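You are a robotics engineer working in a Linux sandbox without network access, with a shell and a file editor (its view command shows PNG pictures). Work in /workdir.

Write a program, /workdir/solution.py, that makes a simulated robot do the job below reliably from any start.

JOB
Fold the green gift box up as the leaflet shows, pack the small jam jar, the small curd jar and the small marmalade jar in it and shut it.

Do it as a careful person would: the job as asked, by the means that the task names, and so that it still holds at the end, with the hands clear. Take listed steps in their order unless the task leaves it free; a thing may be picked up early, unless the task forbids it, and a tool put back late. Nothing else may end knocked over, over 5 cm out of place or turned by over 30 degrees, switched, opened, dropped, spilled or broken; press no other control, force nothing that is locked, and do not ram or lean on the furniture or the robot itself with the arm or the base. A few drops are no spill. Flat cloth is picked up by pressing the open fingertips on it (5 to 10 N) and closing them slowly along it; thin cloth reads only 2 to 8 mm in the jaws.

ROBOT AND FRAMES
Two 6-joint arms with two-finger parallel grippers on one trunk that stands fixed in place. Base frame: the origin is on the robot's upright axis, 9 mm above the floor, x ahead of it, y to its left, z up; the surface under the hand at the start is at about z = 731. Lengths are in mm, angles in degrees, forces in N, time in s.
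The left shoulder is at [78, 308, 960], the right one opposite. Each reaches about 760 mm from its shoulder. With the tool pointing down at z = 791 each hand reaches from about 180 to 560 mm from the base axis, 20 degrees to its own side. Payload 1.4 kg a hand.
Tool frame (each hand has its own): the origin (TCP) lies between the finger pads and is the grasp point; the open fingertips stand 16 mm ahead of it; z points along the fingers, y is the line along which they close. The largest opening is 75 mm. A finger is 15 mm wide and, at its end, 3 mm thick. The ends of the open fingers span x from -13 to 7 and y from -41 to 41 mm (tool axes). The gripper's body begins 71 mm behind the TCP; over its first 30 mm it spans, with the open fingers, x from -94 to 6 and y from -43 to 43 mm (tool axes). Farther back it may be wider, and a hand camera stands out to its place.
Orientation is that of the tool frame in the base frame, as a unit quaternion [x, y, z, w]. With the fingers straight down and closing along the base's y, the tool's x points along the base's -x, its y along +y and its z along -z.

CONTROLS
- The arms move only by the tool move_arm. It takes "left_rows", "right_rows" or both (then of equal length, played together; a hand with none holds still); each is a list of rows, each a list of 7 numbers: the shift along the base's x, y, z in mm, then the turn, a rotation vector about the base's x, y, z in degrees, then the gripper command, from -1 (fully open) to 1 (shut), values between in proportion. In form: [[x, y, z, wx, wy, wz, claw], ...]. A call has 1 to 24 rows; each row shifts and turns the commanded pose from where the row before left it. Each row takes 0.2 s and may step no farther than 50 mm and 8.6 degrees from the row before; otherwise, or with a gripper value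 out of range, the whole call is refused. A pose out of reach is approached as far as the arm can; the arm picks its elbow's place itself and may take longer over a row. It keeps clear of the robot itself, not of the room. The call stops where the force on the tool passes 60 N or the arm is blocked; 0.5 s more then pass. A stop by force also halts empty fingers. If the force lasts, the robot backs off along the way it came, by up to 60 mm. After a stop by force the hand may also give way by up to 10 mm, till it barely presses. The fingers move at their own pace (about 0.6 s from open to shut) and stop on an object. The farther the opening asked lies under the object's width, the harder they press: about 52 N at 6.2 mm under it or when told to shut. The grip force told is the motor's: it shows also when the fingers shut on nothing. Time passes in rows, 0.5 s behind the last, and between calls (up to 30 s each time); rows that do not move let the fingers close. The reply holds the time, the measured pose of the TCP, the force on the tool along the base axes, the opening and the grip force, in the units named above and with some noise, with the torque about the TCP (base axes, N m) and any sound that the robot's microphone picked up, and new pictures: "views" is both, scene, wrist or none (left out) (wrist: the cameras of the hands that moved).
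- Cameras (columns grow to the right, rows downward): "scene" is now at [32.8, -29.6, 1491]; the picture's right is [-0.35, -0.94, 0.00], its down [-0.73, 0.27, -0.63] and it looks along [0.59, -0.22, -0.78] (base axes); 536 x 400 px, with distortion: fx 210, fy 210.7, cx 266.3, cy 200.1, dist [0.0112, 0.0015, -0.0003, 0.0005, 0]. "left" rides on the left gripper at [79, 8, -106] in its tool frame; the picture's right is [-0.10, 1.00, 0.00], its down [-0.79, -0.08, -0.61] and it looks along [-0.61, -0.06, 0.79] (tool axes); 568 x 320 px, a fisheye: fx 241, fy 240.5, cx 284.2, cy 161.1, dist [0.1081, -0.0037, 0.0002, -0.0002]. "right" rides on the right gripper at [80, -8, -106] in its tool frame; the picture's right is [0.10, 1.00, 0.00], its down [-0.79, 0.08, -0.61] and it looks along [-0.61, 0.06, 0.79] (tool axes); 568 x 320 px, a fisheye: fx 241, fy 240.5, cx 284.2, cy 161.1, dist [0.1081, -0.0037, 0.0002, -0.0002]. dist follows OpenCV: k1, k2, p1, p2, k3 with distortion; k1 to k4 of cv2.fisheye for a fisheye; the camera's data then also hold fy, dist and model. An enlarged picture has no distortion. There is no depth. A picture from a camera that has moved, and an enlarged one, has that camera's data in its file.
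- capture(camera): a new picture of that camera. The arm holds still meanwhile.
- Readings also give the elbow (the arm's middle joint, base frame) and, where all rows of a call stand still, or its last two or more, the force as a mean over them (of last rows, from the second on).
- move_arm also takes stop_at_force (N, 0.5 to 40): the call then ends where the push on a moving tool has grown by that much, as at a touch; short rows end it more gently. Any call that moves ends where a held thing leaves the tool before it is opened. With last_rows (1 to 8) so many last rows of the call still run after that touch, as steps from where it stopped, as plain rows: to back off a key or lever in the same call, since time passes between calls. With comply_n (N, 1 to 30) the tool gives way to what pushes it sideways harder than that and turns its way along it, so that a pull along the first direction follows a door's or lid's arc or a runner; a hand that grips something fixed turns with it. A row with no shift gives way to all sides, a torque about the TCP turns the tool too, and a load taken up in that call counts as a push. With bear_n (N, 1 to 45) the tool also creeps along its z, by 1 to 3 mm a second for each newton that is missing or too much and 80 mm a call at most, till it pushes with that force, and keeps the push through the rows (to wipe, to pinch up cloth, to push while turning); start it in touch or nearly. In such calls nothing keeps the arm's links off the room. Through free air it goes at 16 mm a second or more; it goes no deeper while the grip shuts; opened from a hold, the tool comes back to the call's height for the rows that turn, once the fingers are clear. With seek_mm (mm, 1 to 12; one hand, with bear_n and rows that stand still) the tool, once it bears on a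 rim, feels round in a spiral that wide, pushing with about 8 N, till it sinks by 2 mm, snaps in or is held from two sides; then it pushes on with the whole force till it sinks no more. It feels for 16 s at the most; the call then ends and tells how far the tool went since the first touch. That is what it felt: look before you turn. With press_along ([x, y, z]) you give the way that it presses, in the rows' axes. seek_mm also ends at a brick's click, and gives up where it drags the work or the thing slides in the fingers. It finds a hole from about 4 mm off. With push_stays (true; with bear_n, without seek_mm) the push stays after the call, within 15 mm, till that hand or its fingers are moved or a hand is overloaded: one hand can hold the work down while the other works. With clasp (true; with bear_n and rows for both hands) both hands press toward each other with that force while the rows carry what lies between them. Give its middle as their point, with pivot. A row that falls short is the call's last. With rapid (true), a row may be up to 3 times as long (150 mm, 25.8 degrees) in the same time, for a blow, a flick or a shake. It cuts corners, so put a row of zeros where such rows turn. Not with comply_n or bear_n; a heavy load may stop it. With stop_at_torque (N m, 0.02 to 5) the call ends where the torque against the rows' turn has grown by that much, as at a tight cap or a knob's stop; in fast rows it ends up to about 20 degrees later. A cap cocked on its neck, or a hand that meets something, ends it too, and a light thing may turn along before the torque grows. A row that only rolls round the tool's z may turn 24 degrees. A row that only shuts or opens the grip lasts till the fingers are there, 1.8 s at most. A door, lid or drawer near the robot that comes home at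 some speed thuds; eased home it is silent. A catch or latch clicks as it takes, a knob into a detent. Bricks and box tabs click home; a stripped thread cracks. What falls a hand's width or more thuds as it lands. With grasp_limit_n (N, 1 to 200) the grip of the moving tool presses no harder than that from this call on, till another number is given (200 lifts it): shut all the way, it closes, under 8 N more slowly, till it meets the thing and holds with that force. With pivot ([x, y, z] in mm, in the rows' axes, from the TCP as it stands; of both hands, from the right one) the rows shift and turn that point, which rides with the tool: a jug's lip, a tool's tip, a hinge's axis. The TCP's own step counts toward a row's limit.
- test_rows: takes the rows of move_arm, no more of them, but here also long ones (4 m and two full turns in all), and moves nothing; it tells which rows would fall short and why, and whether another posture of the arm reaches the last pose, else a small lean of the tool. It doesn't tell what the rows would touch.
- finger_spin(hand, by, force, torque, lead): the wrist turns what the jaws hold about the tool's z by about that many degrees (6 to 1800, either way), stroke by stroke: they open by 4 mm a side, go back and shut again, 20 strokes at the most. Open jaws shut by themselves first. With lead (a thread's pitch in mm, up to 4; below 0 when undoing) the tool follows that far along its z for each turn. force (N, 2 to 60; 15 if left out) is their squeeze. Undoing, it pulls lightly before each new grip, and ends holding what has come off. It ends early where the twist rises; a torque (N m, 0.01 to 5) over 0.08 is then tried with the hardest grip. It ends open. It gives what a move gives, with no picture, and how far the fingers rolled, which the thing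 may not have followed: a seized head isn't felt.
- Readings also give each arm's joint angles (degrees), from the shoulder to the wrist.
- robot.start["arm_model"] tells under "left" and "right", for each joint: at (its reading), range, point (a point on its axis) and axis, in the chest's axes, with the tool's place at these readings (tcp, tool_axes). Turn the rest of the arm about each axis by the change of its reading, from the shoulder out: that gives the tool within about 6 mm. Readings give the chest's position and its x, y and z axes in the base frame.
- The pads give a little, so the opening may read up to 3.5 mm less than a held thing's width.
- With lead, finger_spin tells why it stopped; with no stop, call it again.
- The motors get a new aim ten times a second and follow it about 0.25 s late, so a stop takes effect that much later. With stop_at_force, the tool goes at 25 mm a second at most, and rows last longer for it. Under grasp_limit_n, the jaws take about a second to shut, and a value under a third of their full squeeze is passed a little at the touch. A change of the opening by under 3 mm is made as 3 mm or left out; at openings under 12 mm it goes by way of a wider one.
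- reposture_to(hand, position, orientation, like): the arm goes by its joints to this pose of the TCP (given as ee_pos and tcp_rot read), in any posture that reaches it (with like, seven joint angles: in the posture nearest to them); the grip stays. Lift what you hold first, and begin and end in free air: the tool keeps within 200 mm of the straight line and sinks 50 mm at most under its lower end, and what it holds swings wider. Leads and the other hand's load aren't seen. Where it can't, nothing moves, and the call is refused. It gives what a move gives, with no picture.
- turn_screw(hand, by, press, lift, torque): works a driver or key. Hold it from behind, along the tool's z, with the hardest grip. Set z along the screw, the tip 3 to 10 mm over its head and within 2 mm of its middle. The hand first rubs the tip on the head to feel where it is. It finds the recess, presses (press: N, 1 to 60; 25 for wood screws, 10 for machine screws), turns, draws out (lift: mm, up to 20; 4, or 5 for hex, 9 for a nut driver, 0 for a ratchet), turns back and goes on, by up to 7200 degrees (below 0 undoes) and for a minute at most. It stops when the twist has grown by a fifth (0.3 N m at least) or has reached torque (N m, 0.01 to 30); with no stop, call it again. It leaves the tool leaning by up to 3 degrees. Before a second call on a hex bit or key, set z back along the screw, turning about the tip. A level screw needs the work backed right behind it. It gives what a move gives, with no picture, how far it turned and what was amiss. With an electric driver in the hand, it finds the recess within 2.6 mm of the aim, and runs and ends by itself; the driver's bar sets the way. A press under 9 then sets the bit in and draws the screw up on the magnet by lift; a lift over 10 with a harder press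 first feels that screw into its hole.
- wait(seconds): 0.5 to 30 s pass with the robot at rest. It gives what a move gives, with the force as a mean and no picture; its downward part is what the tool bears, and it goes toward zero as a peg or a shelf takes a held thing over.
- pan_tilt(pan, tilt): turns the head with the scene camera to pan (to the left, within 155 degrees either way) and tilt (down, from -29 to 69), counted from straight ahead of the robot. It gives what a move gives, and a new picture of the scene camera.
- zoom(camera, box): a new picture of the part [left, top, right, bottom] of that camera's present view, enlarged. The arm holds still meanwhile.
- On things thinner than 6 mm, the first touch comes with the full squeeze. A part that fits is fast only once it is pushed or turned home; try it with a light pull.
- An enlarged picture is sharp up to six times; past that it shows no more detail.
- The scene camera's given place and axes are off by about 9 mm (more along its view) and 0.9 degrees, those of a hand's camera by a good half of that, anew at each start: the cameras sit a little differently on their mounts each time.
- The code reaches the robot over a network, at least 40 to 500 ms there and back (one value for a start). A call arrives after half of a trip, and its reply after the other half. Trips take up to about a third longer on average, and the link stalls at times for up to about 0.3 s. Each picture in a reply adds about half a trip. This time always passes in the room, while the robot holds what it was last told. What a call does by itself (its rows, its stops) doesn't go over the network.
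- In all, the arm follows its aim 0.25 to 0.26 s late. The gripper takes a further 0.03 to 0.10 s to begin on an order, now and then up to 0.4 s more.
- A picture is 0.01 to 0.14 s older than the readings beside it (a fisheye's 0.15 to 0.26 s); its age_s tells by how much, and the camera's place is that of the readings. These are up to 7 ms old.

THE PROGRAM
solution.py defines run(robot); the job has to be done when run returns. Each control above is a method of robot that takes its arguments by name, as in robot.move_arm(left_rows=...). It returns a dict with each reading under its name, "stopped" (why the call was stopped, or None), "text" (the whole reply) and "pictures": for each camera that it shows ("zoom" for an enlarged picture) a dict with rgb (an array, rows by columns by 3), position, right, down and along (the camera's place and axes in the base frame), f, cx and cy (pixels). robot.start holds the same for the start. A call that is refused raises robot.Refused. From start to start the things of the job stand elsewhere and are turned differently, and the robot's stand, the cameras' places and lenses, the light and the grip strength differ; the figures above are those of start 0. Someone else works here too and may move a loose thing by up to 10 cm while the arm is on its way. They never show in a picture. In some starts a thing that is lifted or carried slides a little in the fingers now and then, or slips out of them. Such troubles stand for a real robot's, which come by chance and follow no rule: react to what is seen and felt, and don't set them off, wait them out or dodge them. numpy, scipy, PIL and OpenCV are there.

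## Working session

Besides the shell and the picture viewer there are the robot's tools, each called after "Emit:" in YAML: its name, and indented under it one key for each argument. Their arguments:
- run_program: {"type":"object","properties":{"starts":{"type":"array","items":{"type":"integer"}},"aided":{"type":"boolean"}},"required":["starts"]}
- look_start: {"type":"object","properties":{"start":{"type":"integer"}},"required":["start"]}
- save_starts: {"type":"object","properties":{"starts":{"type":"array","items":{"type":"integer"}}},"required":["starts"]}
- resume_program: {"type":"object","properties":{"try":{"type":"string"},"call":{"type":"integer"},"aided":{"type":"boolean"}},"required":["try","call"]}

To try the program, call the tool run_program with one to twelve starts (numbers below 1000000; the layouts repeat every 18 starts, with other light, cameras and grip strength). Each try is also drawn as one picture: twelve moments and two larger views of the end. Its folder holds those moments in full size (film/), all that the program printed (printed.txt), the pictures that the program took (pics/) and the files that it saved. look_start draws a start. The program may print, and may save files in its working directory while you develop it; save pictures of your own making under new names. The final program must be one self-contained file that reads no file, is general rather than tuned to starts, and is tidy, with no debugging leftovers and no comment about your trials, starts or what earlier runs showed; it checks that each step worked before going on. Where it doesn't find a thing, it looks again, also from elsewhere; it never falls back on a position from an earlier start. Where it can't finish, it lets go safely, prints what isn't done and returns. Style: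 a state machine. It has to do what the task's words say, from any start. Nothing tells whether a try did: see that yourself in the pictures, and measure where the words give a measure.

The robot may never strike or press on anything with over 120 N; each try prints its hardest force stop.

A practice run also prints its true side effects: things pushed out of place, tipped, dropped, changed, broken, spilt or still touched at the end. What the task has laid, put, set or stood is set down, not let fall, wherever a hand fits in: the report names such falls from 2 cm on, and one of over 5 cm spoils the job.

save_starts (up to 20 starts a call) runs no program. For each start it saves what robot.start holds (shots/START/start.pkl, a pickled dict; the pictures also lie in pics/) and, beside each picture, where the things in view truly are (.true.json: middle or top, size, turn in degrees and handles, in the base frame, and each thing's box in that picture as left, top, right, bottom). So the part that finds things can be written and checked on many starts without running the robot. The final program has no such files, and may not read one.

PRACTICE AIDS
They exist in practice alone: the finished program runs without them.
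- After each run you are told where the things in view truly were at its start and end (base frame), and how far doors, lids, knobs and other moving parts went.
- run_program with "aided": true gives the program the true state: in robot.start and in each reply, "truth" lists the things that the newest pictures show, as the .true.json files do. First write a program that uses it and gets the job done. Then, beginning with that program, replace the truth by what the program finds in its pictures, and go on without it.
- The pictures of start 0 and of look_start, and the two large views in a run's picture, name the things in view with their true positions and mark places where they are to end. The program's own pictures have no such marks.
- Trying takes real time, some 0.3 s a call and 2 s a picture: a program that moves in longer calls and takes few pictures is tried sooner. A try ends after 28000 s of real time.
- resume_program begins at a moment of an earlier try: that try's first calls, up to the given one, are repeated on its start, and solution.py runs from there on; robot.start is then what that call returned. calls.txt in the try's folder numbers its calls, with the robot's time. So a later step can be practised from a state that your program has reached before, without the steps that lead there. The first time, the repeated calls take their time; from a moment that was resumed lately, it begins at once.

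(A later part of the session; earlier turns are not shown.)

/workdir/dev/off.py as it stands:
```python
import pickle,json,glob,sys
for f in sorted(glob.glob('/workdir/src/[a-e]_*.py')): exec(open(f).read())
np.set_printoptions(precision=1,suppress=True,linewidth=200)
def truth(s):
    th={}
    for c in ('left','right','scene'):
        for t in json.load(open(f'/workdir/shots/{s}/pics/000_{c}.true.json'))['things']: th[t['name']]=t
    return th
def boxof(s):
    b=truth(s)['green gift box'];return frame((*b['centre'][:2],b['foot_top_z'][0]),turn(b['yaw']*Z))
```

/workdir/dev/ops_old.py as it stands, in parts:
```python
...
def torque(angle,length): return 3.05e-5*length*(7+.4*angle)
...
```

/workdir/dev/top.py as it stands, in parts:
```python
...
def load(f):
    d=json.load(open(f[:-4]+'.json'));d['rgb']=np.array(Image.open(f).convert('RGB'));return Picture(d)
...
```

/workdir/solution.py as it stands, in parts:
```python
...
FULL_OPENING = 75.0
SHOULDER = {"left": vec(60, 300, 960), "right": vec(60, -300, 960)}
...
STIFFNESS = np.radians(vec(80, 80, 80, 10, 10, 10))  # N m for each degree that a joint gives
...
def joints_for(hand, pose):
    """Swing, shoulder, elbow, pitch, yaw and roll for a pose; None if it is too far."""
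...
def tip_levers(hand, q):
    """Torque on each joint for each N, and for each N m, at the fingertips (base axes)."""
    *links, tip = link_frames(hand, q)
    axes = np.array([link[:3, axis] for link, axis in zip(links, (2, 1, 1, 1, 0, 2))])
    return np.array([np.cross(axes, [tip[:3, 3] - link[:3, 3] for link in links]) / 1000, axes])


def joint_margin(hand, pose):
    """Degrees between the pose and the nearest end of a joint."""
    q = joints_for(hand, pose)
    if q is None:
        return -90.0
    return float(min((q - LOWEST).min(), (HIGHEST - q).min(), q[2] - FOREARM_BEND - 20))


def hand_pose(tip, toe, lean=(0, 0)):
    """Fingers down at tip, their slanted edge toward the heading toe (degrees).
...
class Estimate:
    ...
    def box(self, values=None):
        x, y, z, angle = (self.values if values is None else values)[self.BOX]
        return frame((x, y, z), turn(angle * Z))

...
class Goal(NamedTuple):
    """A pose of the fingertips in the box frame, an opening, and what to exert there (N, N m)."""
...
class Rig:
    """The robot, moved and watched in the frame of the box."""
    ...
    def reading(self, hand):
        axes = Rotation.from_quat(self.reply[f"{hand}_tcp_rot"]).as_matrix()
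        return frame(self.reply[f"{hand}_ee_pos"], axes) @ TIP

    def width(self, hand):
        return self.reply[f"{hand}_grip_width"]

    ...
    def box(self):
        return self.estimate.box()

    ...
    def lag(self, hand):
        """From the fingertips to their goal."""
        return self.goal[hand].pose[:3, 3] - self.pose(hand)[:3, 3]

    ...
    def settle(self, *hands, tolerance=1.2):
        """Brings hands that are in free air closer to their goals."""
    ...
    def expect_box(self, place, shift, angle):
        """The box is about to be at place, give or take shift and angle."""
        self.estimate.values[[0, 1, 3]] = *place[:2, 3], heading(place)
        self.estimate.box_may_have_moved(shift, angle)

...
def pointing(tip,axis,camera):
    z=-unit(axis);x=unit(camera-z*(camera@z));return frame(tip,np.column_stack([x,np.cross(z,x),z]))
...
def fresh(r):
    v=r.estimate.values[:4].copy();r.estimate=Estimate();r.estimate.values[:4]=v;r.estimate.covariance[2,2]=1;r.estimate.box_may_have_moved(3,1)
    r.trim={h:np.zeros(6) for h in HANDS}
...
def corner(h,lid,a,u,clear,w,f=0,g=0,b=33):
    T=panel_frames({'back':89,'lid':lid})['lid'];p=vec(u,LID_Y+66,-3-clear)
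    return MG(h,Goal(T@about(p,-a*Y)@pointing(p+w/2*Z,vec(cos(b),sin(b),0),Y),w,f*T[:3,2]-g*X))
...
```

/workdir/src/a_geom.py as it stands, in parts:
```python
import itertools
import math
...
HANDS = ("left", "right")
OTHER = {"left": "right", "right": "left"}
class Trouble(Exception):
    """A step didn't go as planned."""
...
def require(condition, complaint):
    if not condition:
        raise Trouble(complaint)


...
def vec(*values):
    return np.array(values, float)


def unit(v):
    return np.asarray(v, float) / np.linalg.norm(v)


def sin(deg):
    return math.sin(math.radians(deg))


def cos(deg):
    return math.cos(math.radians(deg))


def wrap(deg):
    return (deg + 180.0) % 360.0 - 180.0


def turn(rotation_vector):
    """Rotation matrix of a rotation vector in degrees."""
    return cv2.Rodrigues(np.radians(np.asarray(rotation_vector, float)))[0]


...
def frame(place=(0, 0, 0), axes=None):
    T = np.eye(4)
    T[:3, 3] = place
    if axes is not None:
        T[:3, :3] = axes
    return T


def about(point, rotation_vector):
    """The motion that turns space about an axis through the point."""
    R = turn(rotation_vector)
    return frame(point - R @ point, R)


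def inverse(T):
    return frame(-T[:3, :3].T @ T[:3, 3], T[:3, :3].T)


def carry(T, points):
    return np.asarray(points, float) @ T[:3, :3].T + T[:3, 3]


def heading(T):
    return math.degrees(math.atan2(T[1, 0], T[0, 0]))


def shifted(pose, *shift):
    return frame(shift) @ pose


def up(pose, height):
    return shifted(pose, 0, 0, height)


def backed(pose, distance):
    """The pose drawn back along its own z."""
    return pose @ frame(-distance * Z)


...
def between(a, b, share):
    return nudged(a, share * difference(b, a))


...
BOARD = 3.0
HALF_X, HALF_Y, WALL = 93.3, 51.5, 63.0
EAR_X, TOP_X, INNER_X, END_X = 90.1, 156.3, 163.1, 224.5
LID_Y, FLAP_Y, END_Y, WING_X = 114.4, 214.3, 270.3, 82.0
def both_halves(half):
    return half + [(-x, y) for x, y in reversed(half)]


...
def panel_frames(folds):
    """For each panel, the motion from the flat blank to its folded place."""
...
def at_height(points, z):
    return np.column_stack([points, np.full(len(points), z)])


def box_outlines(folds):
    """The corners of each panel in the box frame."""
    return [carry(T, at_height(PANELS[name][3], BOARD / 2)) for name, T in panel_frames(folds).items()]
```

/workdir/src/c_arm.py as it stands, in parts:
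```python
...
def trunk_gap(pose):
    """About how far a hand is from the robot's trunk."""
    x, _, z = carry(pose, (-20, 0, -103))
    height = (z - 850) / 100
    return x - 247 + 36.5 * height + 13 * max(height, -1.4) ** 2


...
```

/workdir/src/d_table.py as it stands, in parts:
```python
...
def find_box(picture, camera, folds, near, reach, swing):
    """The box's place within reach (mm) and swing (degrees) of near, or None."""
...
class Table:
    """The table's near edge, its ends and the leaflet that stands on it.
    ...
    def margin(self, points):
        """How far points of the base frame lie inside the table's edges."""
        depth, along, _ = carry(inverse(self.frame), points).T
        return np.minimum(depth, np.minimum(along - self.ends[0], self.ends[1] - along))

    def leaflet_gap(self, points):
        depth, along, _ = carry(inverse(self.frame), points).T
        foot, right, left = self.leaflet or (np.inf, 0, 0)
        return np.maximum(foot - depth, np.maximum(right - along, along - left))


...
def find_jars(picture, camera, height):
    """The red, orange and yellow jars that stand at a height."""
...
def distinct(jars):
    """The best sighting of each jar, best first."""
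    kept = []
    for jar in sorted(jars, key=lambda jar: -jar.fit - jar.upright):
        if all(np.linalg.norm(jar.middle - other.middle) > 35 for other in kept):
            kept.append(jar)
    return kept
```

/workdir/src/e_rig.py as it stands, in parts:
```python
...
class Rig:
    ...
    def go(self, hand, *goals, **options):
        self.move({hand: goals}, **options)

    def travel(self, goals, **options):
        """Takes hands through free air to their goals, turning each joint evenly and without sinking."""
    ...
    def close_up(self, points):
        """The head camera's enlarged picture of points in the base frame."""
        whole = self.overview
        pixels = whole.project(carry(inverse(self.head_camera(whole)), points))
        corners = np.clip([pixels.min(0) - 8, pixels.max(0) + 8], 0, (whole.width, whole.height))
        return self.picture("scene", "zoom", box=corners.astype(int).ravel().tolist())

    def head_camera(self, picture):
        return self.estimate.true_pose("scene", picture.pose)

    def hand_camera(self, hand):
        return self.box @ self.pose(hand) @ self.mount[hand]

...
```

```bash
cd /workdir && cat > src/f_hands.py <<'E'


# ---------------------------------------------------------------- what the steps share
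# Poses are written for the right hand and mirrored for the left.

def sided(hand, goal):
    if hand == "right":
        return goal
    if isinstance(goal, Goal):
        return Goal(sided(hand, goal.pose), goal.opening, goal.push * (-1, 1, 1), goal.twist * (1, -1, -1))
    return np.diag([-1.0, 1, 1, 1]) @ goal @ np.diag([1.0, -1, 1, 1])


def outward(hand, tip):
    """The heading from the hand's shoulder to a point of the base frame, and the distance."""
    x, y = tip[:2] - SHOULDER[hand][:2]
    return math.degrees(math.atan2(y, x)), math.hypot(x, y)


def leaning(hand, tip, lean, roll=0):
    """A pose in the base frame that leans toward the shoulder or, below 0, away from the trunk."""
    toe, _ = outward(hand, tip)
    return hand_pose(tip, toe + roll, -lean * vec(cos(toe), sin(toe)) if lean > 0 else (-lean, 0))


def needed_lean(hand, tip):
    """How far a hand has to lean to reach a point near the table."""
    return max(0, outward(hand, tip)[1] - 430) / 4 - np.clip((290 - tip[0]) / 1.7, 0, 40)


def comfort(hand, pose):
    return min(joint_margin(hand, pose), trunk_gap(pose) - 15)


def waypoint(rig, hand, tip):
    """A comfortable pose with the fingertips at a point of the box frame."""
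    tip = carry(rig.box, tip)
    poses = [leaning(hand, tip, lean) for lean in sorted(range(-25, 66, 5), key=lambda lean: abs(lean - 8))]
    return inverse(rig.box) @ max(poses, key=lambda pose: min(comfort(hand, pose), 18))


def aside(rig, hand):
    """Where a hand waits, out of the head camera's view of the table."""
    side = 1 if hand == "left" else -1
    return inverse(rig.box) @ hand_pose((250, 440 * side, rig.box[2, 3] + 240), -45 * side)


def beside(hand):
    """Where a hand waits over its end of the box."""
    return sided(hand, hand_pose((190, -15, 140), 90, (22, -18)))


def press(rig, hand, pose, force):
    """Holds the box down with shut fingers."""
    rig.go(hand, Goal(up(pose, 80), 0), up(pose, 14))
    rig.look(hand)
    rig.go(hand, Goal(pose, push=-2 * Z), speed=30)
    require(abs(rig.lag(hand)[2]) < 8, f"the {hand} hand didn't land on the box")
    rig.go(hand, Goal(pose, push=-force * Z), speed=100)
    rig.expect_box(4, 1)


def lift_off(rig, hand, height):
    pose = rig.pose(hand)
    rig.go(hand, pose, up(pose, 20), speed=60)
    rig.go(hand, up(pose, height))
    rig.expect_box(3, 1)


def let_go(rig, hand):
    pose = rig.pose(hand)
    rig.go(hand, pose, Goal(pose, 30), rest=1)
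    rig.go(hand, backed(pose, 45), up(backed(pose, 45), 50))


def require_card(rig, hand):
    require(0.3 < rig.width(hand) < 9, f"the {hand} hand has missed the card")


def require_fold(rig, name, low, high):
    require(low < rig.folds[name] < high, f"the {name} panel stands at {rig.folds[name]:.0f} degrees")


def find_box_again(rig, *free):
    """Takes the hands aside and finds the box from the head."""
    rig.travel({hand: aside(rig, hand) for hand in HANDS})
    picture = rig.picture("scene")
    flat = max(map(abs, rig.folds.values())) < 40
    place = find_box(picture, rig.head_camera(picture), rig.folds, rig.box, *((500, 180) if flat else (170, 45)))
    require(place is not None, "the box isn't in view")
    rig.expect_box(10, 4, place)
    rig.look("scene", *free, doubt=20)
E
cat > src/g_plan.py <<'E'


# ---------------------------------------------------------------- where to work

class Plan(NamedTuple):
    """The long walls are raised with the lid toward one hand; then the box is turned to face the robot."""
    hand: str
    sideways: np.ndarray
    facing: np.ndarray


FLAT_CORNERS = np.concatenate(box_outlines({}))
# Points of the box frame that need the table under them, and the room that the hands need.
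SIDEWAYS_SUPPORT = at_height(both_halves([(60, -150), (75, -50), (75, 50), (50, 300)]), 0)
FACING_SUPPORT = at_height(both_halves([(93, -65), (93, 50)]), 0)
SIDEWAYS_ROOM = at_height(both_halves([(80, -190), (235, -50), (235, 50), (110, 420)]), 0)
FACING_ROOM = at_height(both_halves([(120, -130), (310, -80), (290, 110), (120, 240)]), 0)


def offset(place, other):
    """Distance and turn from one place of the box to another."""
    return np.linalg.norm((other - place)[:2, 3]), abs(wrap(heading(other) - heading(place)))


def blank_path(table, first, last):
    """Places through which the flat blank can slide without touching the leaflet."""
    distance, angle = offset(first, last)
    path = [first]
    for share in np.linspace(0, 1, math.ceil(max(distance / 25, angle / 6)) + 1)[1:]:
        place = between(first, last, share)
        while table.leaflet_gap(carry(place, FLAT_CORNERS)).min() < 12:
            place = shifted(place, *(-3 * table.frame[:3, 0]))
        path.append(place)
    return path


def make_plan(table, blank):
    def best_place(wish, spans, support, room):
        def cost(change):
            place = frame((*(wish[:2] + change[:2]), blank[2, 3]), turn((wish[2] + change[2]) * Z))
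            lacking = (max(0, -table.margin(carry(place, support)).min())
                       + max(0, -table.leaflet_gap(carry(place, room)).min()))
            return np.sum((change / (30, 25, 4)) ** 2) + 2 * lacking, place
        return min((cost(vec(*change)) for change in itertools.product(*spans)), key=lambda pair: pair[0])

    spans = range(-40, 91, 10), range(-45, 46, 15), range(-9, 10, 3)
    _, facing = best_place(vec(420, 0, -90), spans, FACING_SUPPORT, FACING_ROOM)
    plans = []
    for hand, wish in (("right", vec(400, 10, -171)), ("left", vec(400, -10, -9))):
        cost, sideways = best_place(wish, spans, SIDEWAYS_SUPPORT, SIDEWAYS_ROOM)
        plans.append((cost + offset(blank, sideways)[1] / 20, Plan(hand, sideways, facing)))
    return min(plans, key=lambda pair: pair[0])[1]


def work_area(table, blank, plan):
    """The outline of all that the blank and the hands sweep."""
    points = [carry(place, FLAT_CORNERS) for place in blank_path(table, blank, plan.sideways)]
    points += [carry(between(plan.sideways, plan.facing, share), FACING_ROOM * (0.75 + 0.25 * share))
               for share in (0, 0.5, 1)] + [carry(plan.sideways, SIDEWAYS_ROOM)]
    return [cv2.convexHull(part[:, :2].astype(np.float32)) for part in points]


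def gap_to(area, point):
    return -max(cv2.pointPolygonTest(part, (float(point[0]), float(point[1])), True) for part in area)


# ---------------------------------------------------------------- sliding the flat blank
# Two fingertips glide on the table in opposite corners of the blank's outline and take it along.
# A corner is given as the place where a finger lands and the place where it then sits.

FRONT_CORNER, BACK_CORNER = vec((154, -69), (142, -57)), vec((154, 69), (142, 57))
WING_CORNER, FLAP_CORNER = vec((130, 123), (106, 118)), vec((95, 221), (82, 211))
CORNER_PAIRS = [(a * (side, 1), b * (-side, 1)) for side in (1, -1) for pair in (
    (FRONT_CORNER, BACK_CORNER), (FRONT_CORNER, WING_CORNER), (FRONT_CORNER, FLAP_CORNER), (WING_CORNER, WING_CORNER))
    for a, b in (pair, pair[::-1])]


def gliding(hand, place, spot):
    tip = carry(place, (*spot, 0))
    return leaning(hand, tip, needed_lean(hand, tip), -outward(hand, tip)[0])


def glide_comfort(table, place, pair):
    poses = [gliding(hand, place, corner[0]) for hand, corner in zip(HANDS, pair)]
    tips = np.array([pose[:3, 3] for pose in poses])
    return min(table.margin(tips).min() - 20, (tips[0, 1] - tips[1, 1] - 215) / 4,
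               *(min(joint_margin(hand, pose) - 5, 45 - needed_lean(hand, pose[:3, 3]), pose[0, 3] - 245,
                     table.leaflet_gap(carry(pose, HAND_CORNERS)).min() - 10) for hand, pose in zip(HANDS, poses)))


def slide_blank(rig, table, target):
    """Slides the blank as far toward the target as one pair of corners allows."""
    path = blank_path(table, rig.box, target)

    def progress(pair):
        comforts = list(itertools.takewhile(lambda value: value > 0, (glide_comfort(table, p, pair) for p in path)))
        return len(comforts), min(comforts, default=0)

    pair = max(CORNER_PAIRS, key=progress)
    count, corners = progress(pair)[0], dict(zip(HANDS, pair))
    require(count > 1, "the hands can't get at the blank")

    def pose(hand, place, seated):
        return inverse(rig.box) @ gliding(hand, place, corners[hand][seated])

    rig.travel({hand: Goal(up(pose(hand, rig.box, 0), 70), 0) for hand in HANDS})
    for hand in HANDS:
        rig.look(hand)
    require(offset(rig.box, path[0])[0] < 30, "the blank has moved")
    path = [rig.box] + path[1:count]
    rig.move({hand: [up(pose(hand, rig.box, 0), 12)] for hand in HANDS})
    rig.settle(*HANDS, tolerance=3)
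    rig.move({hand: [Goal(pose(hand, rig.box, 0), push=-5 * Z)] for hand in HANDS}, speed=40)

    def strokes(hand):
        poses = [pose(hand, rig.box, 0)] + [pose(hand, place, 1) for place in path]
        return [Goal(b, push=2.8 * unit((b - a)[:3, 3] + 1e-6) - 5 * Z) for a, b in zip(poses, poses[1:])]

    rig.move({hand: strokes(hand) for hand in HANDS}, speed=80, rest=1)
    rig.move({hand: [rig.pose(hand), up(rig.pose(hand), 15), up(rig.pose(hand), 90)] for hand in HANDS})
    rig.expect_box(10, 4, path[-1])
    for hand in HANDS:
        rig.look(hand)


def place_blank(job):
    rig = job.rig
    for _ in range(6):
        distance, angle = offset(rig.box, job.plan.sideways)
        if distance < 18 and angle < 6:
            return
        slide_blank(rig, job.table, job.plan.sideways)
    raise Trouble("the blank doesn't slide to its place")
E
cat > src/h_walls.py <<'E'


# ---------------------------------------------------------------- leaflet step 2: front and back walls

FRONT_CREASE = vec(0, -HALF_Y, BOARD / 2)


def lift_edge(rig, hand, name, edge, lean):
    """Bends a flat panel up: one finger presses behind its crease while the other squeezes its free edge."""
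    span, out, edge = 74, np.sign(edge[1]) * Y, vec(*edge, 0)
    axis = np.cross(out, Z)
    level = up(about(edge, lean * Y) @ hand_pose(edge + (3 - span / 2) * out, 180), 6 * sin(lean))
    landed = about(edge + 3 * out, -2.4 * axis) @ level

    def goal(pose, inner, outer, opening):
        arm = pose[:3, 1] * np.sign(pose[:3, 1] @ out) * span / 2000
        return sided(hand, Goal(pose, opening, inner + outer, np.cross(arm, outer - inner)))

    def tipped(angle):
        return about(edge - (span - 3) * out + BOARD * Z, angle * axis) @ shifted(landed, *(-1.5 * out))

    rig.travel({hand: sided(hand, Goal(backed(landed, 60), span)), OTHER[hand]: aside(rig, OTHER[hand])})
    rig.go(hand, sided(hand, up(landed, 12)))
    rig.look(hand)
    rig.settle(hand)
    rig.go(hand, goal(landed, -Z, -Z, span), speed=30)
    rig.go(hand, goal(landed, -32 * Z - 2 * out, -4 * Z, span), speed=100)
    rig.go(hand, goal(tipped(0), -32 * Z - 5 * out, -4 * Z, 0), grasp_limit_n=20, rest=2)
    for angle in (10, 25, 40, 45):
        rig.go(hand, *[goal(tipped(a), -35 * Z - 5 * out, 4 * Z, 0) for a in (angle - 7, angle)], speed=100)
        if rig.width(hand) < 52:
            break
    rig.go(hand, goal(tipped(angle), -10 * Z, 0 * Z, FULL_OPENING), rest=1)
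    rig.go(hand, *[sided(hand, pose) for pose in (tipped(angle), backed(tipped(angle), 25), backed(landed, 80))],
           grasp_limit_n=200)
    rig.folds[name] = 20
    rig.expect_box(6, 2)
    rig.look(hand, name, otherwise=[{name: 1}])
    require_fold(rig, name, 12, 60)


def lift_front_edge(job):
    lift_edge(job.rig, job.plan.hand, "front", (-25, -LID_Y), 25)


def lift_flap_edge(job):
    lift_edge(job.rig, job.plan.hand, "flap", (0, END_Y), 0)


def pusher(hand, tip, elevation, lean):
    """Fingers at tip whose wrist rises from the lid's side by elevation and leans toward the robot."""
    return sided(hand, pointing(tip, vec(sin(lean), cos(elevation) * cos(lean), sin(elevation) * cos(lean)), X))


def wall_stroke(hand, side, x, steps, radius, drag=0.0):
    """Goals on the outside of the back (side 1) or front wall (-1); steps: wall angle, elevation, force."""
    goals = []
    for angle, elevation, force in steps:
        along, inward = vec(0, side * cos(angle), sin(angle)), vec(0, -side * sin(angle), cos(angle))
        tip = vec(x, side * HALF_Y, BOARD / 2) + radius * along - 4.2 * inward
        goals.append(Goal(pusher(hand, tip, 90 - side * (90 - elevation), 10), 0,
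                          force * inward + min(force, 12) * drag * along))
    return goals


def raise_front(job):
    """The wall is folded far over, since it springs back by nearly half."""
    rig, hand, other = job.rig, job.plan.hand, OTHER[job.plan.hand]
    hold = pusher(hand, (-30, 31, 4), 61, 15)
    over = wall_stroke(hand, -1, -30, [(8, 45, 0), (25, 45, 1), (45, 45, 3), (65, 45, 4), (90, 45, 4.5),
                                       (115, 45, 5), (136, 55, 7), (146, 60, 19), (157, 63, 27)], 52)
    back = wall_stroke(hand, -1, -30, [(148, 60, 8), (130, 50, 3), (105, 50, 1), (85, 45, 0), (65, 45, 0)], 52)
    rig.travel({hand: Goal(up(hold, 80), 0), other: Goal(shifted(over[0].pose, 0, -35, 70), 0)})
    press(rig, hand, hold, 22)
    rig.go(other, shifted(over[0].pose, 0, -30, 8))
    rig.look(other, "front", doubt=4)
    rig.go(other, shifted(over[0].pose, 0, -22, 0))
    rig.settle(other)
    rig.go(other, *over, speed=80, rest=2)
    rig.go(other, *back, shifted(back[-1].pose, 0, -40, 70), speed=100)
    before, ears = dict(rig.folds), [f"{side} front ear" for side in HANDS]
    rig.folds.update(dict.fromkeys(ears, -35), front=86)
    rig.look(other, "front", *ears, doubt=6, otherwise=[before])
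    lift_off(rig, hand, 60)
    require_fold(rig, "front", 70, 105)


def raise_back(job):
    """A finger gets under the flap, lifts the lid till the wall's crease gives, and then folds the wall far over."""
    rig, hand, other = job.rig, job.plan.hand, OTHER[job.plan.hand]

    def under_flap(back, lid, depth, elevation, force):
        T = panel_frames({"back": back, "lid": lid, "flap": rig.folds["flap"]})["flap"]
        return Goal(pusher(hand, carry(T, (0, END_Y - depth, -2.7)), elevation, 10), 0, force * T[:3, 2])

    hold, entry = pusher(hand, (0, -24, 4), 107, 18), pusher(hand, (0, END_Y - 12, 5), 38, 10)
    rig.travel({hand: Goal(shifted(entry, 0, 25, 70), 0), other: Goal(up(hold, 90), 0)})
    press(rig, other, hold, 22)
    rig.go(hand, shifted(entry, 0, 25, 10))
    rig.look(hand, "flap", doubt=4)
    rig.go(hand, shifted(entry, 0, 20, 0))
    rig.settle(hand)
    rig.go(hand, entry, *[under_flap(*step) for step in (
        (10, 7, 14, 32, 0.5), (20, 14, 22, 30, 0.7), (35, 18, 30, 30, 0.9), (55, 15, 32, 30, 1.1),
        (80, 12, 32, 35, 1.4))], speed=100)
    rig.folds.update(back=38, lid=2)
    rig.go(hand, *[under_flap(*step) for step in ((48, 25, 32, 30, 0.5), (33, 15, 30, 30, 0), (20, 8, 25, 30, 0))],
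           pusher(hand, (0, 170, 25), 33, 10), speed=120)
    rig.go(hand, *wall_stroke(hand, 1, 0, [(25, 30, 0), (45, 30, 1), (65, 32, 2)], 58), speed=80)
    hold = rig.goal[other]
    for steps in ([(78, 32, 3), (90, 32, 4), (100, 33, 8), (112, 36, 11)], [(124, 41, 11), (136, 46, 12)],
                  [(146, 50, 21), (157, 53, 29)]):
        counter = [hold._replace(push=hold.push + 0.4 * force * sin(angle) * Y) for angle, _, force in steps]
        rig.move({hand: wall_stroke(hand, 1, 0, steps, 59, 0.15), other: counter}, speed=70, rest=1)
    back = wall_stroke(hand, 1, 0, [(148, 52, 9), (130, 46, 3), (105, 38, 1), (85, 33, 0), (65, 30, 0)], 58)
    rig.move({hand: back, other: [hold]}, speed=100)
    rig.folds.update({f"{side} back ear": -35 for side in HANDS}, back=82, lid=-32)
    rig.go(hand, shifted(back[-1].pose, 0, 130, 30))
    lift_off(rig, other, 100)
    rig.look(other, "front", "back", "lid", "flap", doubt=8)
    require_fold(rig, "back", 62, 105)


def front_grip(hand, angle, x, lean):
    return about(FRONT_CREASE, (90 - angle) * X) @ sided(hand, hand_pose((x, -HALF_Y, 39.5), 180, (lean, 0)))


def holding_front(pose, down, torque):
    """Presses down through the front wall's crease, and the wall inward with a torque."""
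    lever = (vec(pose[0, 3], *FRONT_CREASE[1:]) - pose[:3, 3]) / 1000
    return Goal(pose, None, -down * Z, np.cross(lever, -down * Z) - torque * X)


def pinch_front(rig, hand, x, lean):
    def pose():
        angle = rig.folds["front"]
        return shifted(front_grip(hand, 92, x, lean), 0, -55 * cos(angle) - 1.5, WALL * (sin(angle) - 1))

    rig.go(hand, Goal(up(pose(), 95), 36), up(pose(), 45))
    rig.look(hand, "front")
    rig.go(hand, up(pose(), 35), pose(), speed=100)
    rig.go(hand, Goal(pose(), 0), grasp_limit_n=200, rest=2)
    require_card(rig, hand)


def turn_box(job):
    """Takes the box by its front wall and slides it round till it faces the robot."""
    rig, hand, other, target = job.rig, job.plan.hand, OTHER[job.plan.hand], job.plan.facing
    over_lid = [waypoint(rig, hand, (0, 240, 230))] if rig.pose(hand)[1, 3] > 100 else []
    rig.travel({other: aside(rig, other)})
    rig.go(hand, *over_lid, waypoint(rig, hand, (30 if hand == "right" else -30, 20, 240)))
    pinch_front(rig, hand, 30, 25)
    held, start = holding_front(front_grip(hand, 88, 30, 25), 1, 0.04), rig.box
    rig.go(hand, *[held._replace(pose=inverse(start) @ between(start, target, share) @ held.pose)
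                   for share in np.linspace(0, 1, 6)], speed=120)
    rig.expect_box(6, 3, target)
    rig.folds["front"] = 80
    let_go(rig, hand)
    rig.look(hand, "front", "back", "lid")
    distance, angle = offset(rig.box, target)
    require(distance < 25 and angle < 10, "the box hasn't come round")


# ---------------------------------------------------------------- leaflet step 3: ears

def fold_ear(rig, hand, wall):
    name, front = f"{hand} {wall} ear", wall == "front"
    sagged = 78 if rig.folds[f"{OTHER[hand]} {wall} ear"] < -20 else 64 if front else 56

    def outside(angle, force=0.0, gap=5, reach=34, lift=0):
        leaning_wall = min(rig.folds[wall], np.interp(angle, (40, 140), (95, sagged)))
        T = panel_frames({wall: leaning_wall, f"right {wall} ear": angle})[f"right {wall} ear"]
        tip = carry(T, (EAR_X + reach, -76 if front else 76, -gap)) + lift * Z
        if front:
            pose = hand_pose(tip, 32, (np.interp(angle, (90, 150), (22, 12)), -12))
        else:
            pose = hand_pose(tip, np.interp(angle, (20, 70), (60, 32)), (np.interp(angle, (20, 70), (34, 20)), -22))
        return sided(hand, Goal(pose, 0, force * T[:3, 2]))

    def under_wing(angle, dx, dy, z=13):
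        x, y, _ = carry(panel_frames({wall: rig.folds[wall], "right back ear": angle})["right back ear"], (137, 72, 0))
        return sided(hand, Goal(hand_pose((x + dx, y + dy, z), 88, (52, -15)), 0))

    angle = rig.folds[name]
    hooked = not front and angle < 25
    rig.go(hand, *((under_wing(angle, 45, -50, 70), under_wing(angle, 30, 10, 22)) if hooked else
                   (outside(angle + 25, 0, 0, 85, 70), outside(angle, 0, 5, 75))))
    rig.look(hand, wall, name, doubt=6)
    angle, hook = rig.folds[name], []
    if hooked:
        rig.go(hand, under_wing(angle, 15, 22, 16), under_wing(angle, -18, 22))
        hook, angle = [under_wing(angle, -18, 10), under_wing(max(angle, 0), -18, 8, 15)], max(angle, 0) + 25
    else:
        rig.go(hand, outside(angle, 0, 18, 65), outside(angle, 0, 18))
    rig.settle(hand, tolerance=2.5)
    rig.go(hand, *hook, *[outside(a, np.interp(a, (-35, 5, 158), (0, 1, 3))) for a in np.linspace(angle, 158, 8)],
           speed=80, rest=1)
    rig.go(hand, outside(130, 1.3), outside(100), outside(70, 0, 8), outside(55, 0, 15, 45, 70), speed=110)
    before = dict(rig.folds)
    rig.folds.update({name: 85, wall: sagged + 2})
    rig.look(hand, wall, name, doubt=7, otherwise=[before])
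    require_fold(rig, name, 62, 125)


def fold_ears(job):
    rig = job.rig
    for hand in ("right", "left"):
        other, walls = OTHER[hand], [wall for wall in ("front", "back") if rig.folds[f"{hand} {wall} ear"] < 62]
        if walls:
            rig.travel({hand: sided(hand, hand_pose((170, -60, 110), 60, (20, -10)))})
            rig.travel({other: waypoint(rig, other, (-110 if hand == "right" else 110, -20, 150))})
            press(rig, other, sided(hand, hand_pose((-42, -5, 4), 90, (-18, -20))), 22)
            for wall in walls:
                fold_ear(rig, hand, wall)
            lift_off(rig, other, 110)


# ---------------------------------------------------------------- leaflet steps 4 and 5: side walls

def side_panels(hand):
    return [f"{hand} {name}" for name in ("outer", "top", "inner")]


def raise_side(rig, hand, torque):
    """Creases a side wall up while the other hand holds the front wall, pressing it inward with torque."""
    other = OTHER[hand]

    def low(x):
        return sided(hand, hand_pose((x, -25, 9), 90, (48, -15)))

    def under(angles, reach, force, dip, lean):
        T = panel_frames(dict(zip(side_panels("right"), angles)))["right inner"]
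        pose = hand_pose(carry(T, (INNER_X + reach, -6, -3.5)), 90, lean)
        return sided(hand, Goal(pose, 0, -force * vec(cos(dip), 0, sin(dip))))

    rig.travel({hand: Goal(up(low(END_X + 25), 90), 0)})
    rig.go(hand, up(low(END_X + 25), 15))
    pinch_front(rig, other, 45, 32)
    grip = front_grip(other, 90, 45, 32)
    rig.go(other, holding_front(grip, 2, torque), up(front_grip(other, 82, 45, 32), 30))
    rig.folds["front"] = 90
    rig.go(hand, low(END_X + 25), low(END_X - 16), speed=100)
    rig.go(other, holding_front(grip, 2, torque), holding_front(grip, 14, torque), speed=80)
    require_card(rig, other)
    rig.go(hand, *[under(*step) for step in (
        ((15, 5, 5), 45, 0.4, -65, (48, -15)), ((40, 8, 8), 42, 0.7, -35, (50, -15)),
        ((62, 8, 6), 40, 1, -10, (52, -20)), ((84, 10, 8), 40, 1.3, 10, (52, -25)))], speed=100)
    rig.go(hand, *[under((angle, 4, 3), 40, 0, 0, (52, -20)) for angle in (62, 45, 28)])
    before = dict(rig.folds)
    rig.folds.update(zip(side_panels(hand), (46, 3, 2)))
    rig.expect_box(5, 2)
    rig.look(hand, *side_panels(hand), otherwise=[before])
    require_fold(rig, f"{hand} outer", 25, 80)


def hold_back_ear(rig, hand):
    """Pulls the back wall upright by its ear and holds the box down by it."""
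    name = f"{hand} back ear"

    def grip(wall, ear=90):
        T = panel_frames({"back": wall, "right back ear": ear})["right back ear"]
        return sided(hand, hand_pose(carry(T, (EAR_X + 29, HALF_Y + 28, BOARD / 2)), 90, (0, 60 - wall)))

    def held(wall, down):
        pose = grip(wall)
        return Goal(pose, None, -down * Z, X * (np.cross(HALF_Y * Y - pose[:3, 3], -down * Z)[0] / 1000 + 0.03))

    rig.go(hand, Goal(shifted(grip(rig.folds["back"], rig.folds[name]), 0, -20, 65), 32))
    rig.look(hand, "back", "front", name)
    pose = grip(rig.folds["back"], rig.folds[name])
    rig.go(hand, shifted(pose, 0, -15, 40), pose, speed=100)
    rig.settle(hand, tolerance=2)
    rig.go(hand, Goal(pose, 0), rest=2)
    require_card(rig, hand)
    rig.go(hand, *map(held, np.linspace(rig.folds["back"], 85, 4), (1, 4, 10, 20)), speed=80)
    rig.folds["back"] = 86
    rig.expect_box(5, 2)


def roll_side(rig, hand):
    """Rolls a raised side wall in between the open fingers, and slides its tab into the slot."""
    other = OTHER[hand]
    hold = rig.goal[other]

    def astride(x, z, lean, span, push=(0, 0), opening=None):
        """The outer fingertip is at (x, z)."""
        middle = vec(x - span / 2 * cos(lean), 4, z + span / 2 * sin(lean))
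        pose = about(middle, lean * Y) @ hand_pose(middle, 90, (0, -22))
        return sided(hand, Goal(pose, opening or span, vec(push[0], 0, push[1])))

    def work(steps, **options):
        goals = [astride(*step) for step in steps]
        rig.move({hand: goals, other: [hold._replace(push=hold.push - 0.6 * goal.push[0] * X) for goal in goals]},
                 **options)

    rig.go(hand, astride(200, 22, 62, 45))
    rig.look(hand, *side_panels(hand), "back", "front", doubt=4)
    work([(175, 25, 62, 45), (145, 40, 64, 56, (-1, 0)), (118, 46, 65, 60, (-1.7, -0.5)), (96, 43, 62, 57, (-3, -3)),
          (95, 40, 48, 47, (-2, -5.5)), (95, 46, 30, 35, (-1.2, -8)), (95, 42, 14, 31, (-1, -8)),
          (95, 28, 4, 30, (-1, -7)), (95, 12, -3, 32, (-1, -5))], speed=60, rest=2)
    work([(95, 13, -3, 22, (-1, -1)), (95, 14, -2, 10, (0, 0), 8)], rest=2)
    work([(95, 12, -3, 10, (6, -10), 8)], speed=60, rest=2)
    work([(103, 6, -5, 18, (6, -7))], speed=20, rest=2)
    work([(103, 8, -2, 20), (105, 10, 0, 30), (105, 90, 0, 30)], speed=100)
    rig.folds.update(zip(side_panels(hand), (90, 80, 100)))
    rig.expect_box(5, 2)
    rig.look(hand, *side_panels(hand), doubt=6, otherwise=[dict(zip(side_panels(hand), (50, 45, 60)))])
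    require_fold(rig, f"{hand} outer", 78, 102)
    let_go(rig, other)
    rig.go(other, beside(other))
    rim = sided(hand, hand_pose((85, 0, 66), 15, (0, -10)))
    rig.go(hand, Goal(up(rim, 25), 0), up(rim, 8))
    rig.look(hand)
    rig.settle(hand)
    rig.go(hand, Goal(rim, push=-2 * Z), Goal(rim, push=-15 * Z), speed=30, rest=1)
    lift_off(rig, hand, 60)
    rig.folds.update(zip(side_panels(hand), (90, 92, 88)))
    rig.folds.update({f"{hand} front ear": 90, f"{hand} back ear": 90}, front=89, back=89)


def fold_left_side(job):
    rig = job.rig
    raise_side(rig, "left", 0.06)
    let_go(rig, "right")
    hold_back_ear(rig, "right")
    roll_side(rig, "left")


def fold_right_side(job):
    raise_side(job.rig, "right", 0.02)
    roll_side(job.rig, "right")
E
cat > src/i_jars.py <<'E'


# ---------------------------------------------------------------- jars

JAR_COUNT, JAR_GRIP = 3, 25
SLOTS = {"left": [(0, 9), (-49, -5), (49, -5)], "right": [(0, 9), (49, -5), (-49, -5)]}


def hand_for(point):
    return "left" if point[1] > 0 else "right"


def in_box(rig, jar):
    return np.all(abs(carry(inverse(rig.box), jar.middle)[:2]) < (HALF_X, HALF_Y))


def jars_on_table(rig, table, count):
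    """The middles of the jars that stand outside the box, seen from the head with the hands aside."""
    rig.travel({hand: aside(rig, hand) for hand in HANDS})
    jars = []

    def add(picture, camera):
        return distinct(jars + [jar for jar in find_jars(picture, camera, rig.box[2, 3])
                                if table.margin(jar.middle) > 0 and jar.middle[0] < 850 and not in_box(rig, jar)])

    for along in np.linspace(table.ends[0], table.ends[1] - 500, 3):
        picture = rig.close_up(carry(table.frame, list(itertools.product((0, 520), (along, along + 500), rig.box[2:3, 3]))))
        jars = add(picture, rig.head_camera(picture))
    for hand in HANDS:
        if len(jars) < count:
            jars = add(rig.picture(hand), rig.hand_camera(hand))
    require(len(jars) >= count, "a jar isn't in view")
    return [jar.middle for jar in jars[:count]]


def grasp_comfort(table, hand, pose, others):
    """How far a hand that is round a jar stays from its limits, the leaflet and the other jars."""
    fingers = carry(pose, list(itertools.product((6, -25), (-42, 42), (0,))) + [(6, 0, -25), (-50, 0, -45)])
    gaps = [np.linalg.norm(fingers - other, axis=1).min() - 30 for other in others]
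    return min(comfort(hand, pose), comfort(hand, up(pose, 60)),
               table.leaflet_gap(carry(pose, HAND_CORNERS)).min() - 5, *gaps)


def jar_grasp(table, hand, middle, others, lean):
    """The grasp, in the base frame, whose lean is nearest to the given one."""
    ways = sorted(itertools.product(range(-45, 66, 5), range(-90, 91, 30)),
                  key=lambda way: abs(way[0] - lean) + abs(way[1]) / 2)
    return max((leaning(hand, middle, *way) @ frame(3 * X) for way in ways),
               key=lambda pose: min(grasp_comfort(table, hand, pose, others), 12))


def take_jar(rig, table, middle, others, lean):
    """Grips the jar that was seen at middle. Returns the hand, its pose in the base frame and the jar's middle."""
    hand = hand_for(middle)
    for _ in range(4):
        pose = jar_grasp(table, hand, middle, others, lean)
        rig.travel({hand: Goal(inverse(rig.box) @ up(pose, 60), FULL_OPENING)}, grasp_limit_n=200)
        jars = [jar for jar in find_jars(rig.picture(hand), rig.hand_camera(hand), rig.box[2, 3])
                if all(np.linalg.norm(jar.middle - other) > 30 for other in others) and not in_box(rig, jar)]
        require(jars, "the jar has gone")
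        before, middle = middle, min(jars, key=lambda jar: np.linalg.norm(jar.middle - middle)).middle
        require(np.linalg.norm(middle - before) < 130, "the jar has gone")
        if np.linalg.norm(middle - before) < 12:
            break
    pose = shifted(pose, *(middle - before))
    rig.go(hand, inverse(rig.box) @ up(pose, 35))
    rig.settle(hand, tolerance=2)
    rig.go(hand, inverse(rig.box) @ pose, speed=80)
    require(abs(rig.lag(hand)[2]) < 8, "the fingers have met something")
    rig.go(hand, Goal(inverse(rig.box) @ pose, 0), grasp_limit_n=JAR_GRIP, rest=5)
    require_jar(rig, hand)
    return hand, pose, middle


def require_jar(rig, hand):
    require(34 < rig.width(hand) < 48, f"the {hand} hand holds no jar")


def set_down(rig, hand, pose):
    rig.go(hand, Goal(pose, push=-2 * Z), speed=50)
    require_jar(rig, hand)
    rig.go(hand, Goal(pose, 53), None, None, up(pose, 90), grasp_limit_n=200)


def parking_pose(table, area, hand, pose, middle, others):
    """Where the hand that grips a jar should take it, and where the jar then stands."""
    spots = at_height(GRID[::4, ::4].reshape(-1, 2), middle[2])
    spots = spots[(table.margin(spots) > 70) & (table.leaflet_gap(spots) > 70) & (spots[:, 0] > 300)]
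    for spot in sorted(spots, key=lambda spot: np.linalg.norm(spot - middle)):
        if hand_for(spot) == hand and is_parked(area, spot, 65) and all(np.linalg.norm(spot - other) > 100 for other in others):
            swing = outward(hand, spot)[0] - outward(hand, middle)[0]
            there = about(spot, swing * Z) @ shifted(pose, *(spot - middle))
            if min(grasp_comfort(table, hand, between(pose, there, share), []) for share in (0.3, 0.6, 1)) > 0:
                return there, spot
    raise Trouble("there is no room for a jar")


def is_parked(area, middle, gap=35):
    return needed_lean(hand_for(middle), middle) < 25 and gap_to(area, middle) > gap


def clear_jars(job):
    """Stands the jars outside the area that the folding needs."""
    rig, table = job.rig, job.table
    area = work_area(table, rig.box, job.plan)
    for _ in range(JAR_COUNT):
        jars = sorted(jars_on_table(rig, table, JAR_COUNT), key=lambda middle: -abs(middle[1]))
        in_the_way = [index for index, middle in enumerate(jars) if not is_parked(area, middle)]
        if not in_the_way:
            return
        for index in in_the_way:
            others = jars[:index] + jars[index + 1:]
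            hand, pose, middle = take_jar(rig, table, jars[index], others, 5)
            there, jars[index] = parking_pose(table, area, hand, pose, middle, others)
            way = [between(pose, there, share) for share in np.linspace(0, 1, 12)]
            crossing = any(np.linalg.norm(step[:3, 3] - other) < 80 for step in way for other in others)
            rig.go(hand, *[inverse(rig.box) @ up(step, 55 if crossing else 16) for step in (pose, there)])
            set_down(rig, hand, inverse(rig.box) @ there)
    raise Trouble("a jar is still in the way")


def pack_jars(job):
    rig, table = job.rig, job.table
    while len(job.filled) < JAR_COUNT:
        jars = jars_on_table(rig, table, JAR_COUNT - len(job.filled))
        hands = [hand_for(middle) for middle in jars]
        middle, *others = sorted(jars, key=lambda middle: (-hands.count(hand_for(middle)), abs(middle[1])))
        hand, pose, middle = take_jar(rig, table, middle, others, 15)
        slot = next(slot for slot in SLOTS[hand] if slot not in job.filled)
        pose, middle = inverse(rig.box) @ pose, carry(inverse(rig.box), middle)
        side = 1 if hand == "right" else -1
        closing = math.degrees(math.atan2(pose[1, 1], pose[0, 1]))
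        inside = frame((*slot, BOARD + JAR_HEIGHT / 2), turn((-90 * side - closing) * Z)) @ shifted(pose, *-middle)
        halfway = frame((220 * side, -10, 115), between(pose, inside, 0.6)[:3, :3])
        rig.go(hand, up(pose, 60), halfway, up(inside, 85))
        require_jar(rig, hand)
        rig.look(hand)
        rig.go(hand, up(inside, 72))
        rig.settle(hand)
        set_down(rig, hand, inside)
        job.filled.append(slot)
        rig.go(hand, beside(hand))
E
cat > src/j_lid.py <<'E'


# ---------------------------------------------------------------- leaflet step 6: wings and flap

def lid_frames(lid, **folds):
    return panel_frames({"back": 89, "lid": lid, **{name.replace("_", " "): angle for name, angle in folds.items()}})


def fold_wings(job):
    """Both wings are pinched; each is folded in turn while the other steadies the lid."""
    rig = job.rig

    def grip(hand, angle, skew=0, back=0):
        T = lid_frames(rig.folds["lid"], right_wing=angle)["right wing"] @ about(vec(WING_X + 38, 0, 1.5), -skew * Y)
        return sided(hand, backed(T @ pointing((WING_X + 24, LID_Y + 58, 1.5), vec(cos(25), sin(25), 0), X), back))

    def reach(hand, back=0):
        angle = rig.folds[f"{hand} wing"]
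        return grip(hand, angle, max(0, 35 - angle), back)

    rig.travel({hand: beside(hand) for hand in HANDS})
    rig.move({hand: [Goal(reach(hand, 65), 56)] for hand in HANDS})
    for hand in HANDS:
        rig.look(hand, "lid", doubt=4)
    rig.move({hand: [reach(hand), Goal(grip(hand, 35), 0)] for hand in HANDS}, speed=100, rest=3)
    turns = {"left": (60, 85, 112, 112, 85, 58, 55, 55, 58), "right": (35, 35, 35, 35, 60, 85, 112, 112, 85)}
    for hand in HANDS:
        require_card(rig, hand)
    rig.move({hand: [Goal(grip(hand, angle), push=-2 * Z) for angle in turns[hand]] for hand in HANDS}, speed=100)
    rig.move({hand: [grip(hand, 57), Goal(grip(hand, 55), 36), None, grip(hand, 55, back=75)] for hand in HANDS},
             speed=100)
    rig.folds.update({f"{hand} wing": 55 for hand in HANDS})
    rig.expect_box(6, 2)
    for hand in HANDS:
        rig.look(hand, "lid", f"{hand} wing")
        require_fold(rig, f"{hand} wing", 35, 95)


def fold_flap(job):
    """The flap is folded far over, and the lid pulled upright by it."""
    rig, hand, other = job.rig, "right", "left"

    def grip(lid, angle, skew=0, back=0):
        T = lid_frames(lid, flap=angle)["flap"] @ about(vec(0, END_Y - 12, 1.5), skew * X)
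        return backed(T @ pointing((40, END_Y - 24, 1.5), vec(sin(42), cos(42), 0), X), back)

    rig.travel({side: beside(side) for side in HANDS})
    press(rig, other, sided(other, hand_pose((87, -14, 66), 25, (18, -12))), 18)
    lid, flap = rig.folds["lid"], rig.folds["flap"]
    skew = 30 - lid - flap
    rig.go(hand, Goal(grip(lid, flap, skew + 25, 110), 50), grip(lid, flap, skew, 60))
    rig.look(hand, "lid", "flap", doubt=4)
    lid, flap = rig.folds["lid"], rig.folds["flap"]
    rig.go(hand, grip(lid, flap, skew), Goal(grip(lid - 10, flap + skew + 10), 0), speed=100, rest=3)
    require_card(rig, hand)
    rig.go(hand, grip(-52, 100), grip(-60, 128), speed=100, rest=1)
    rig.go(hand, *[grip(*step) for step in ((-52, 100), (-35, 68), (-10, 64), (16, 58), (2, 62))],
           Goal(grip(2, 62), 36), None, grip(2, 62, 0, 40), up(grip(2, 62, -15, 40), 35), speed=100)
    rig.folds.update(lid=-8, flap=65)
    lift_off(rig, other, 60)
    rig.move({side: [beside(side)] for side in HANDS})
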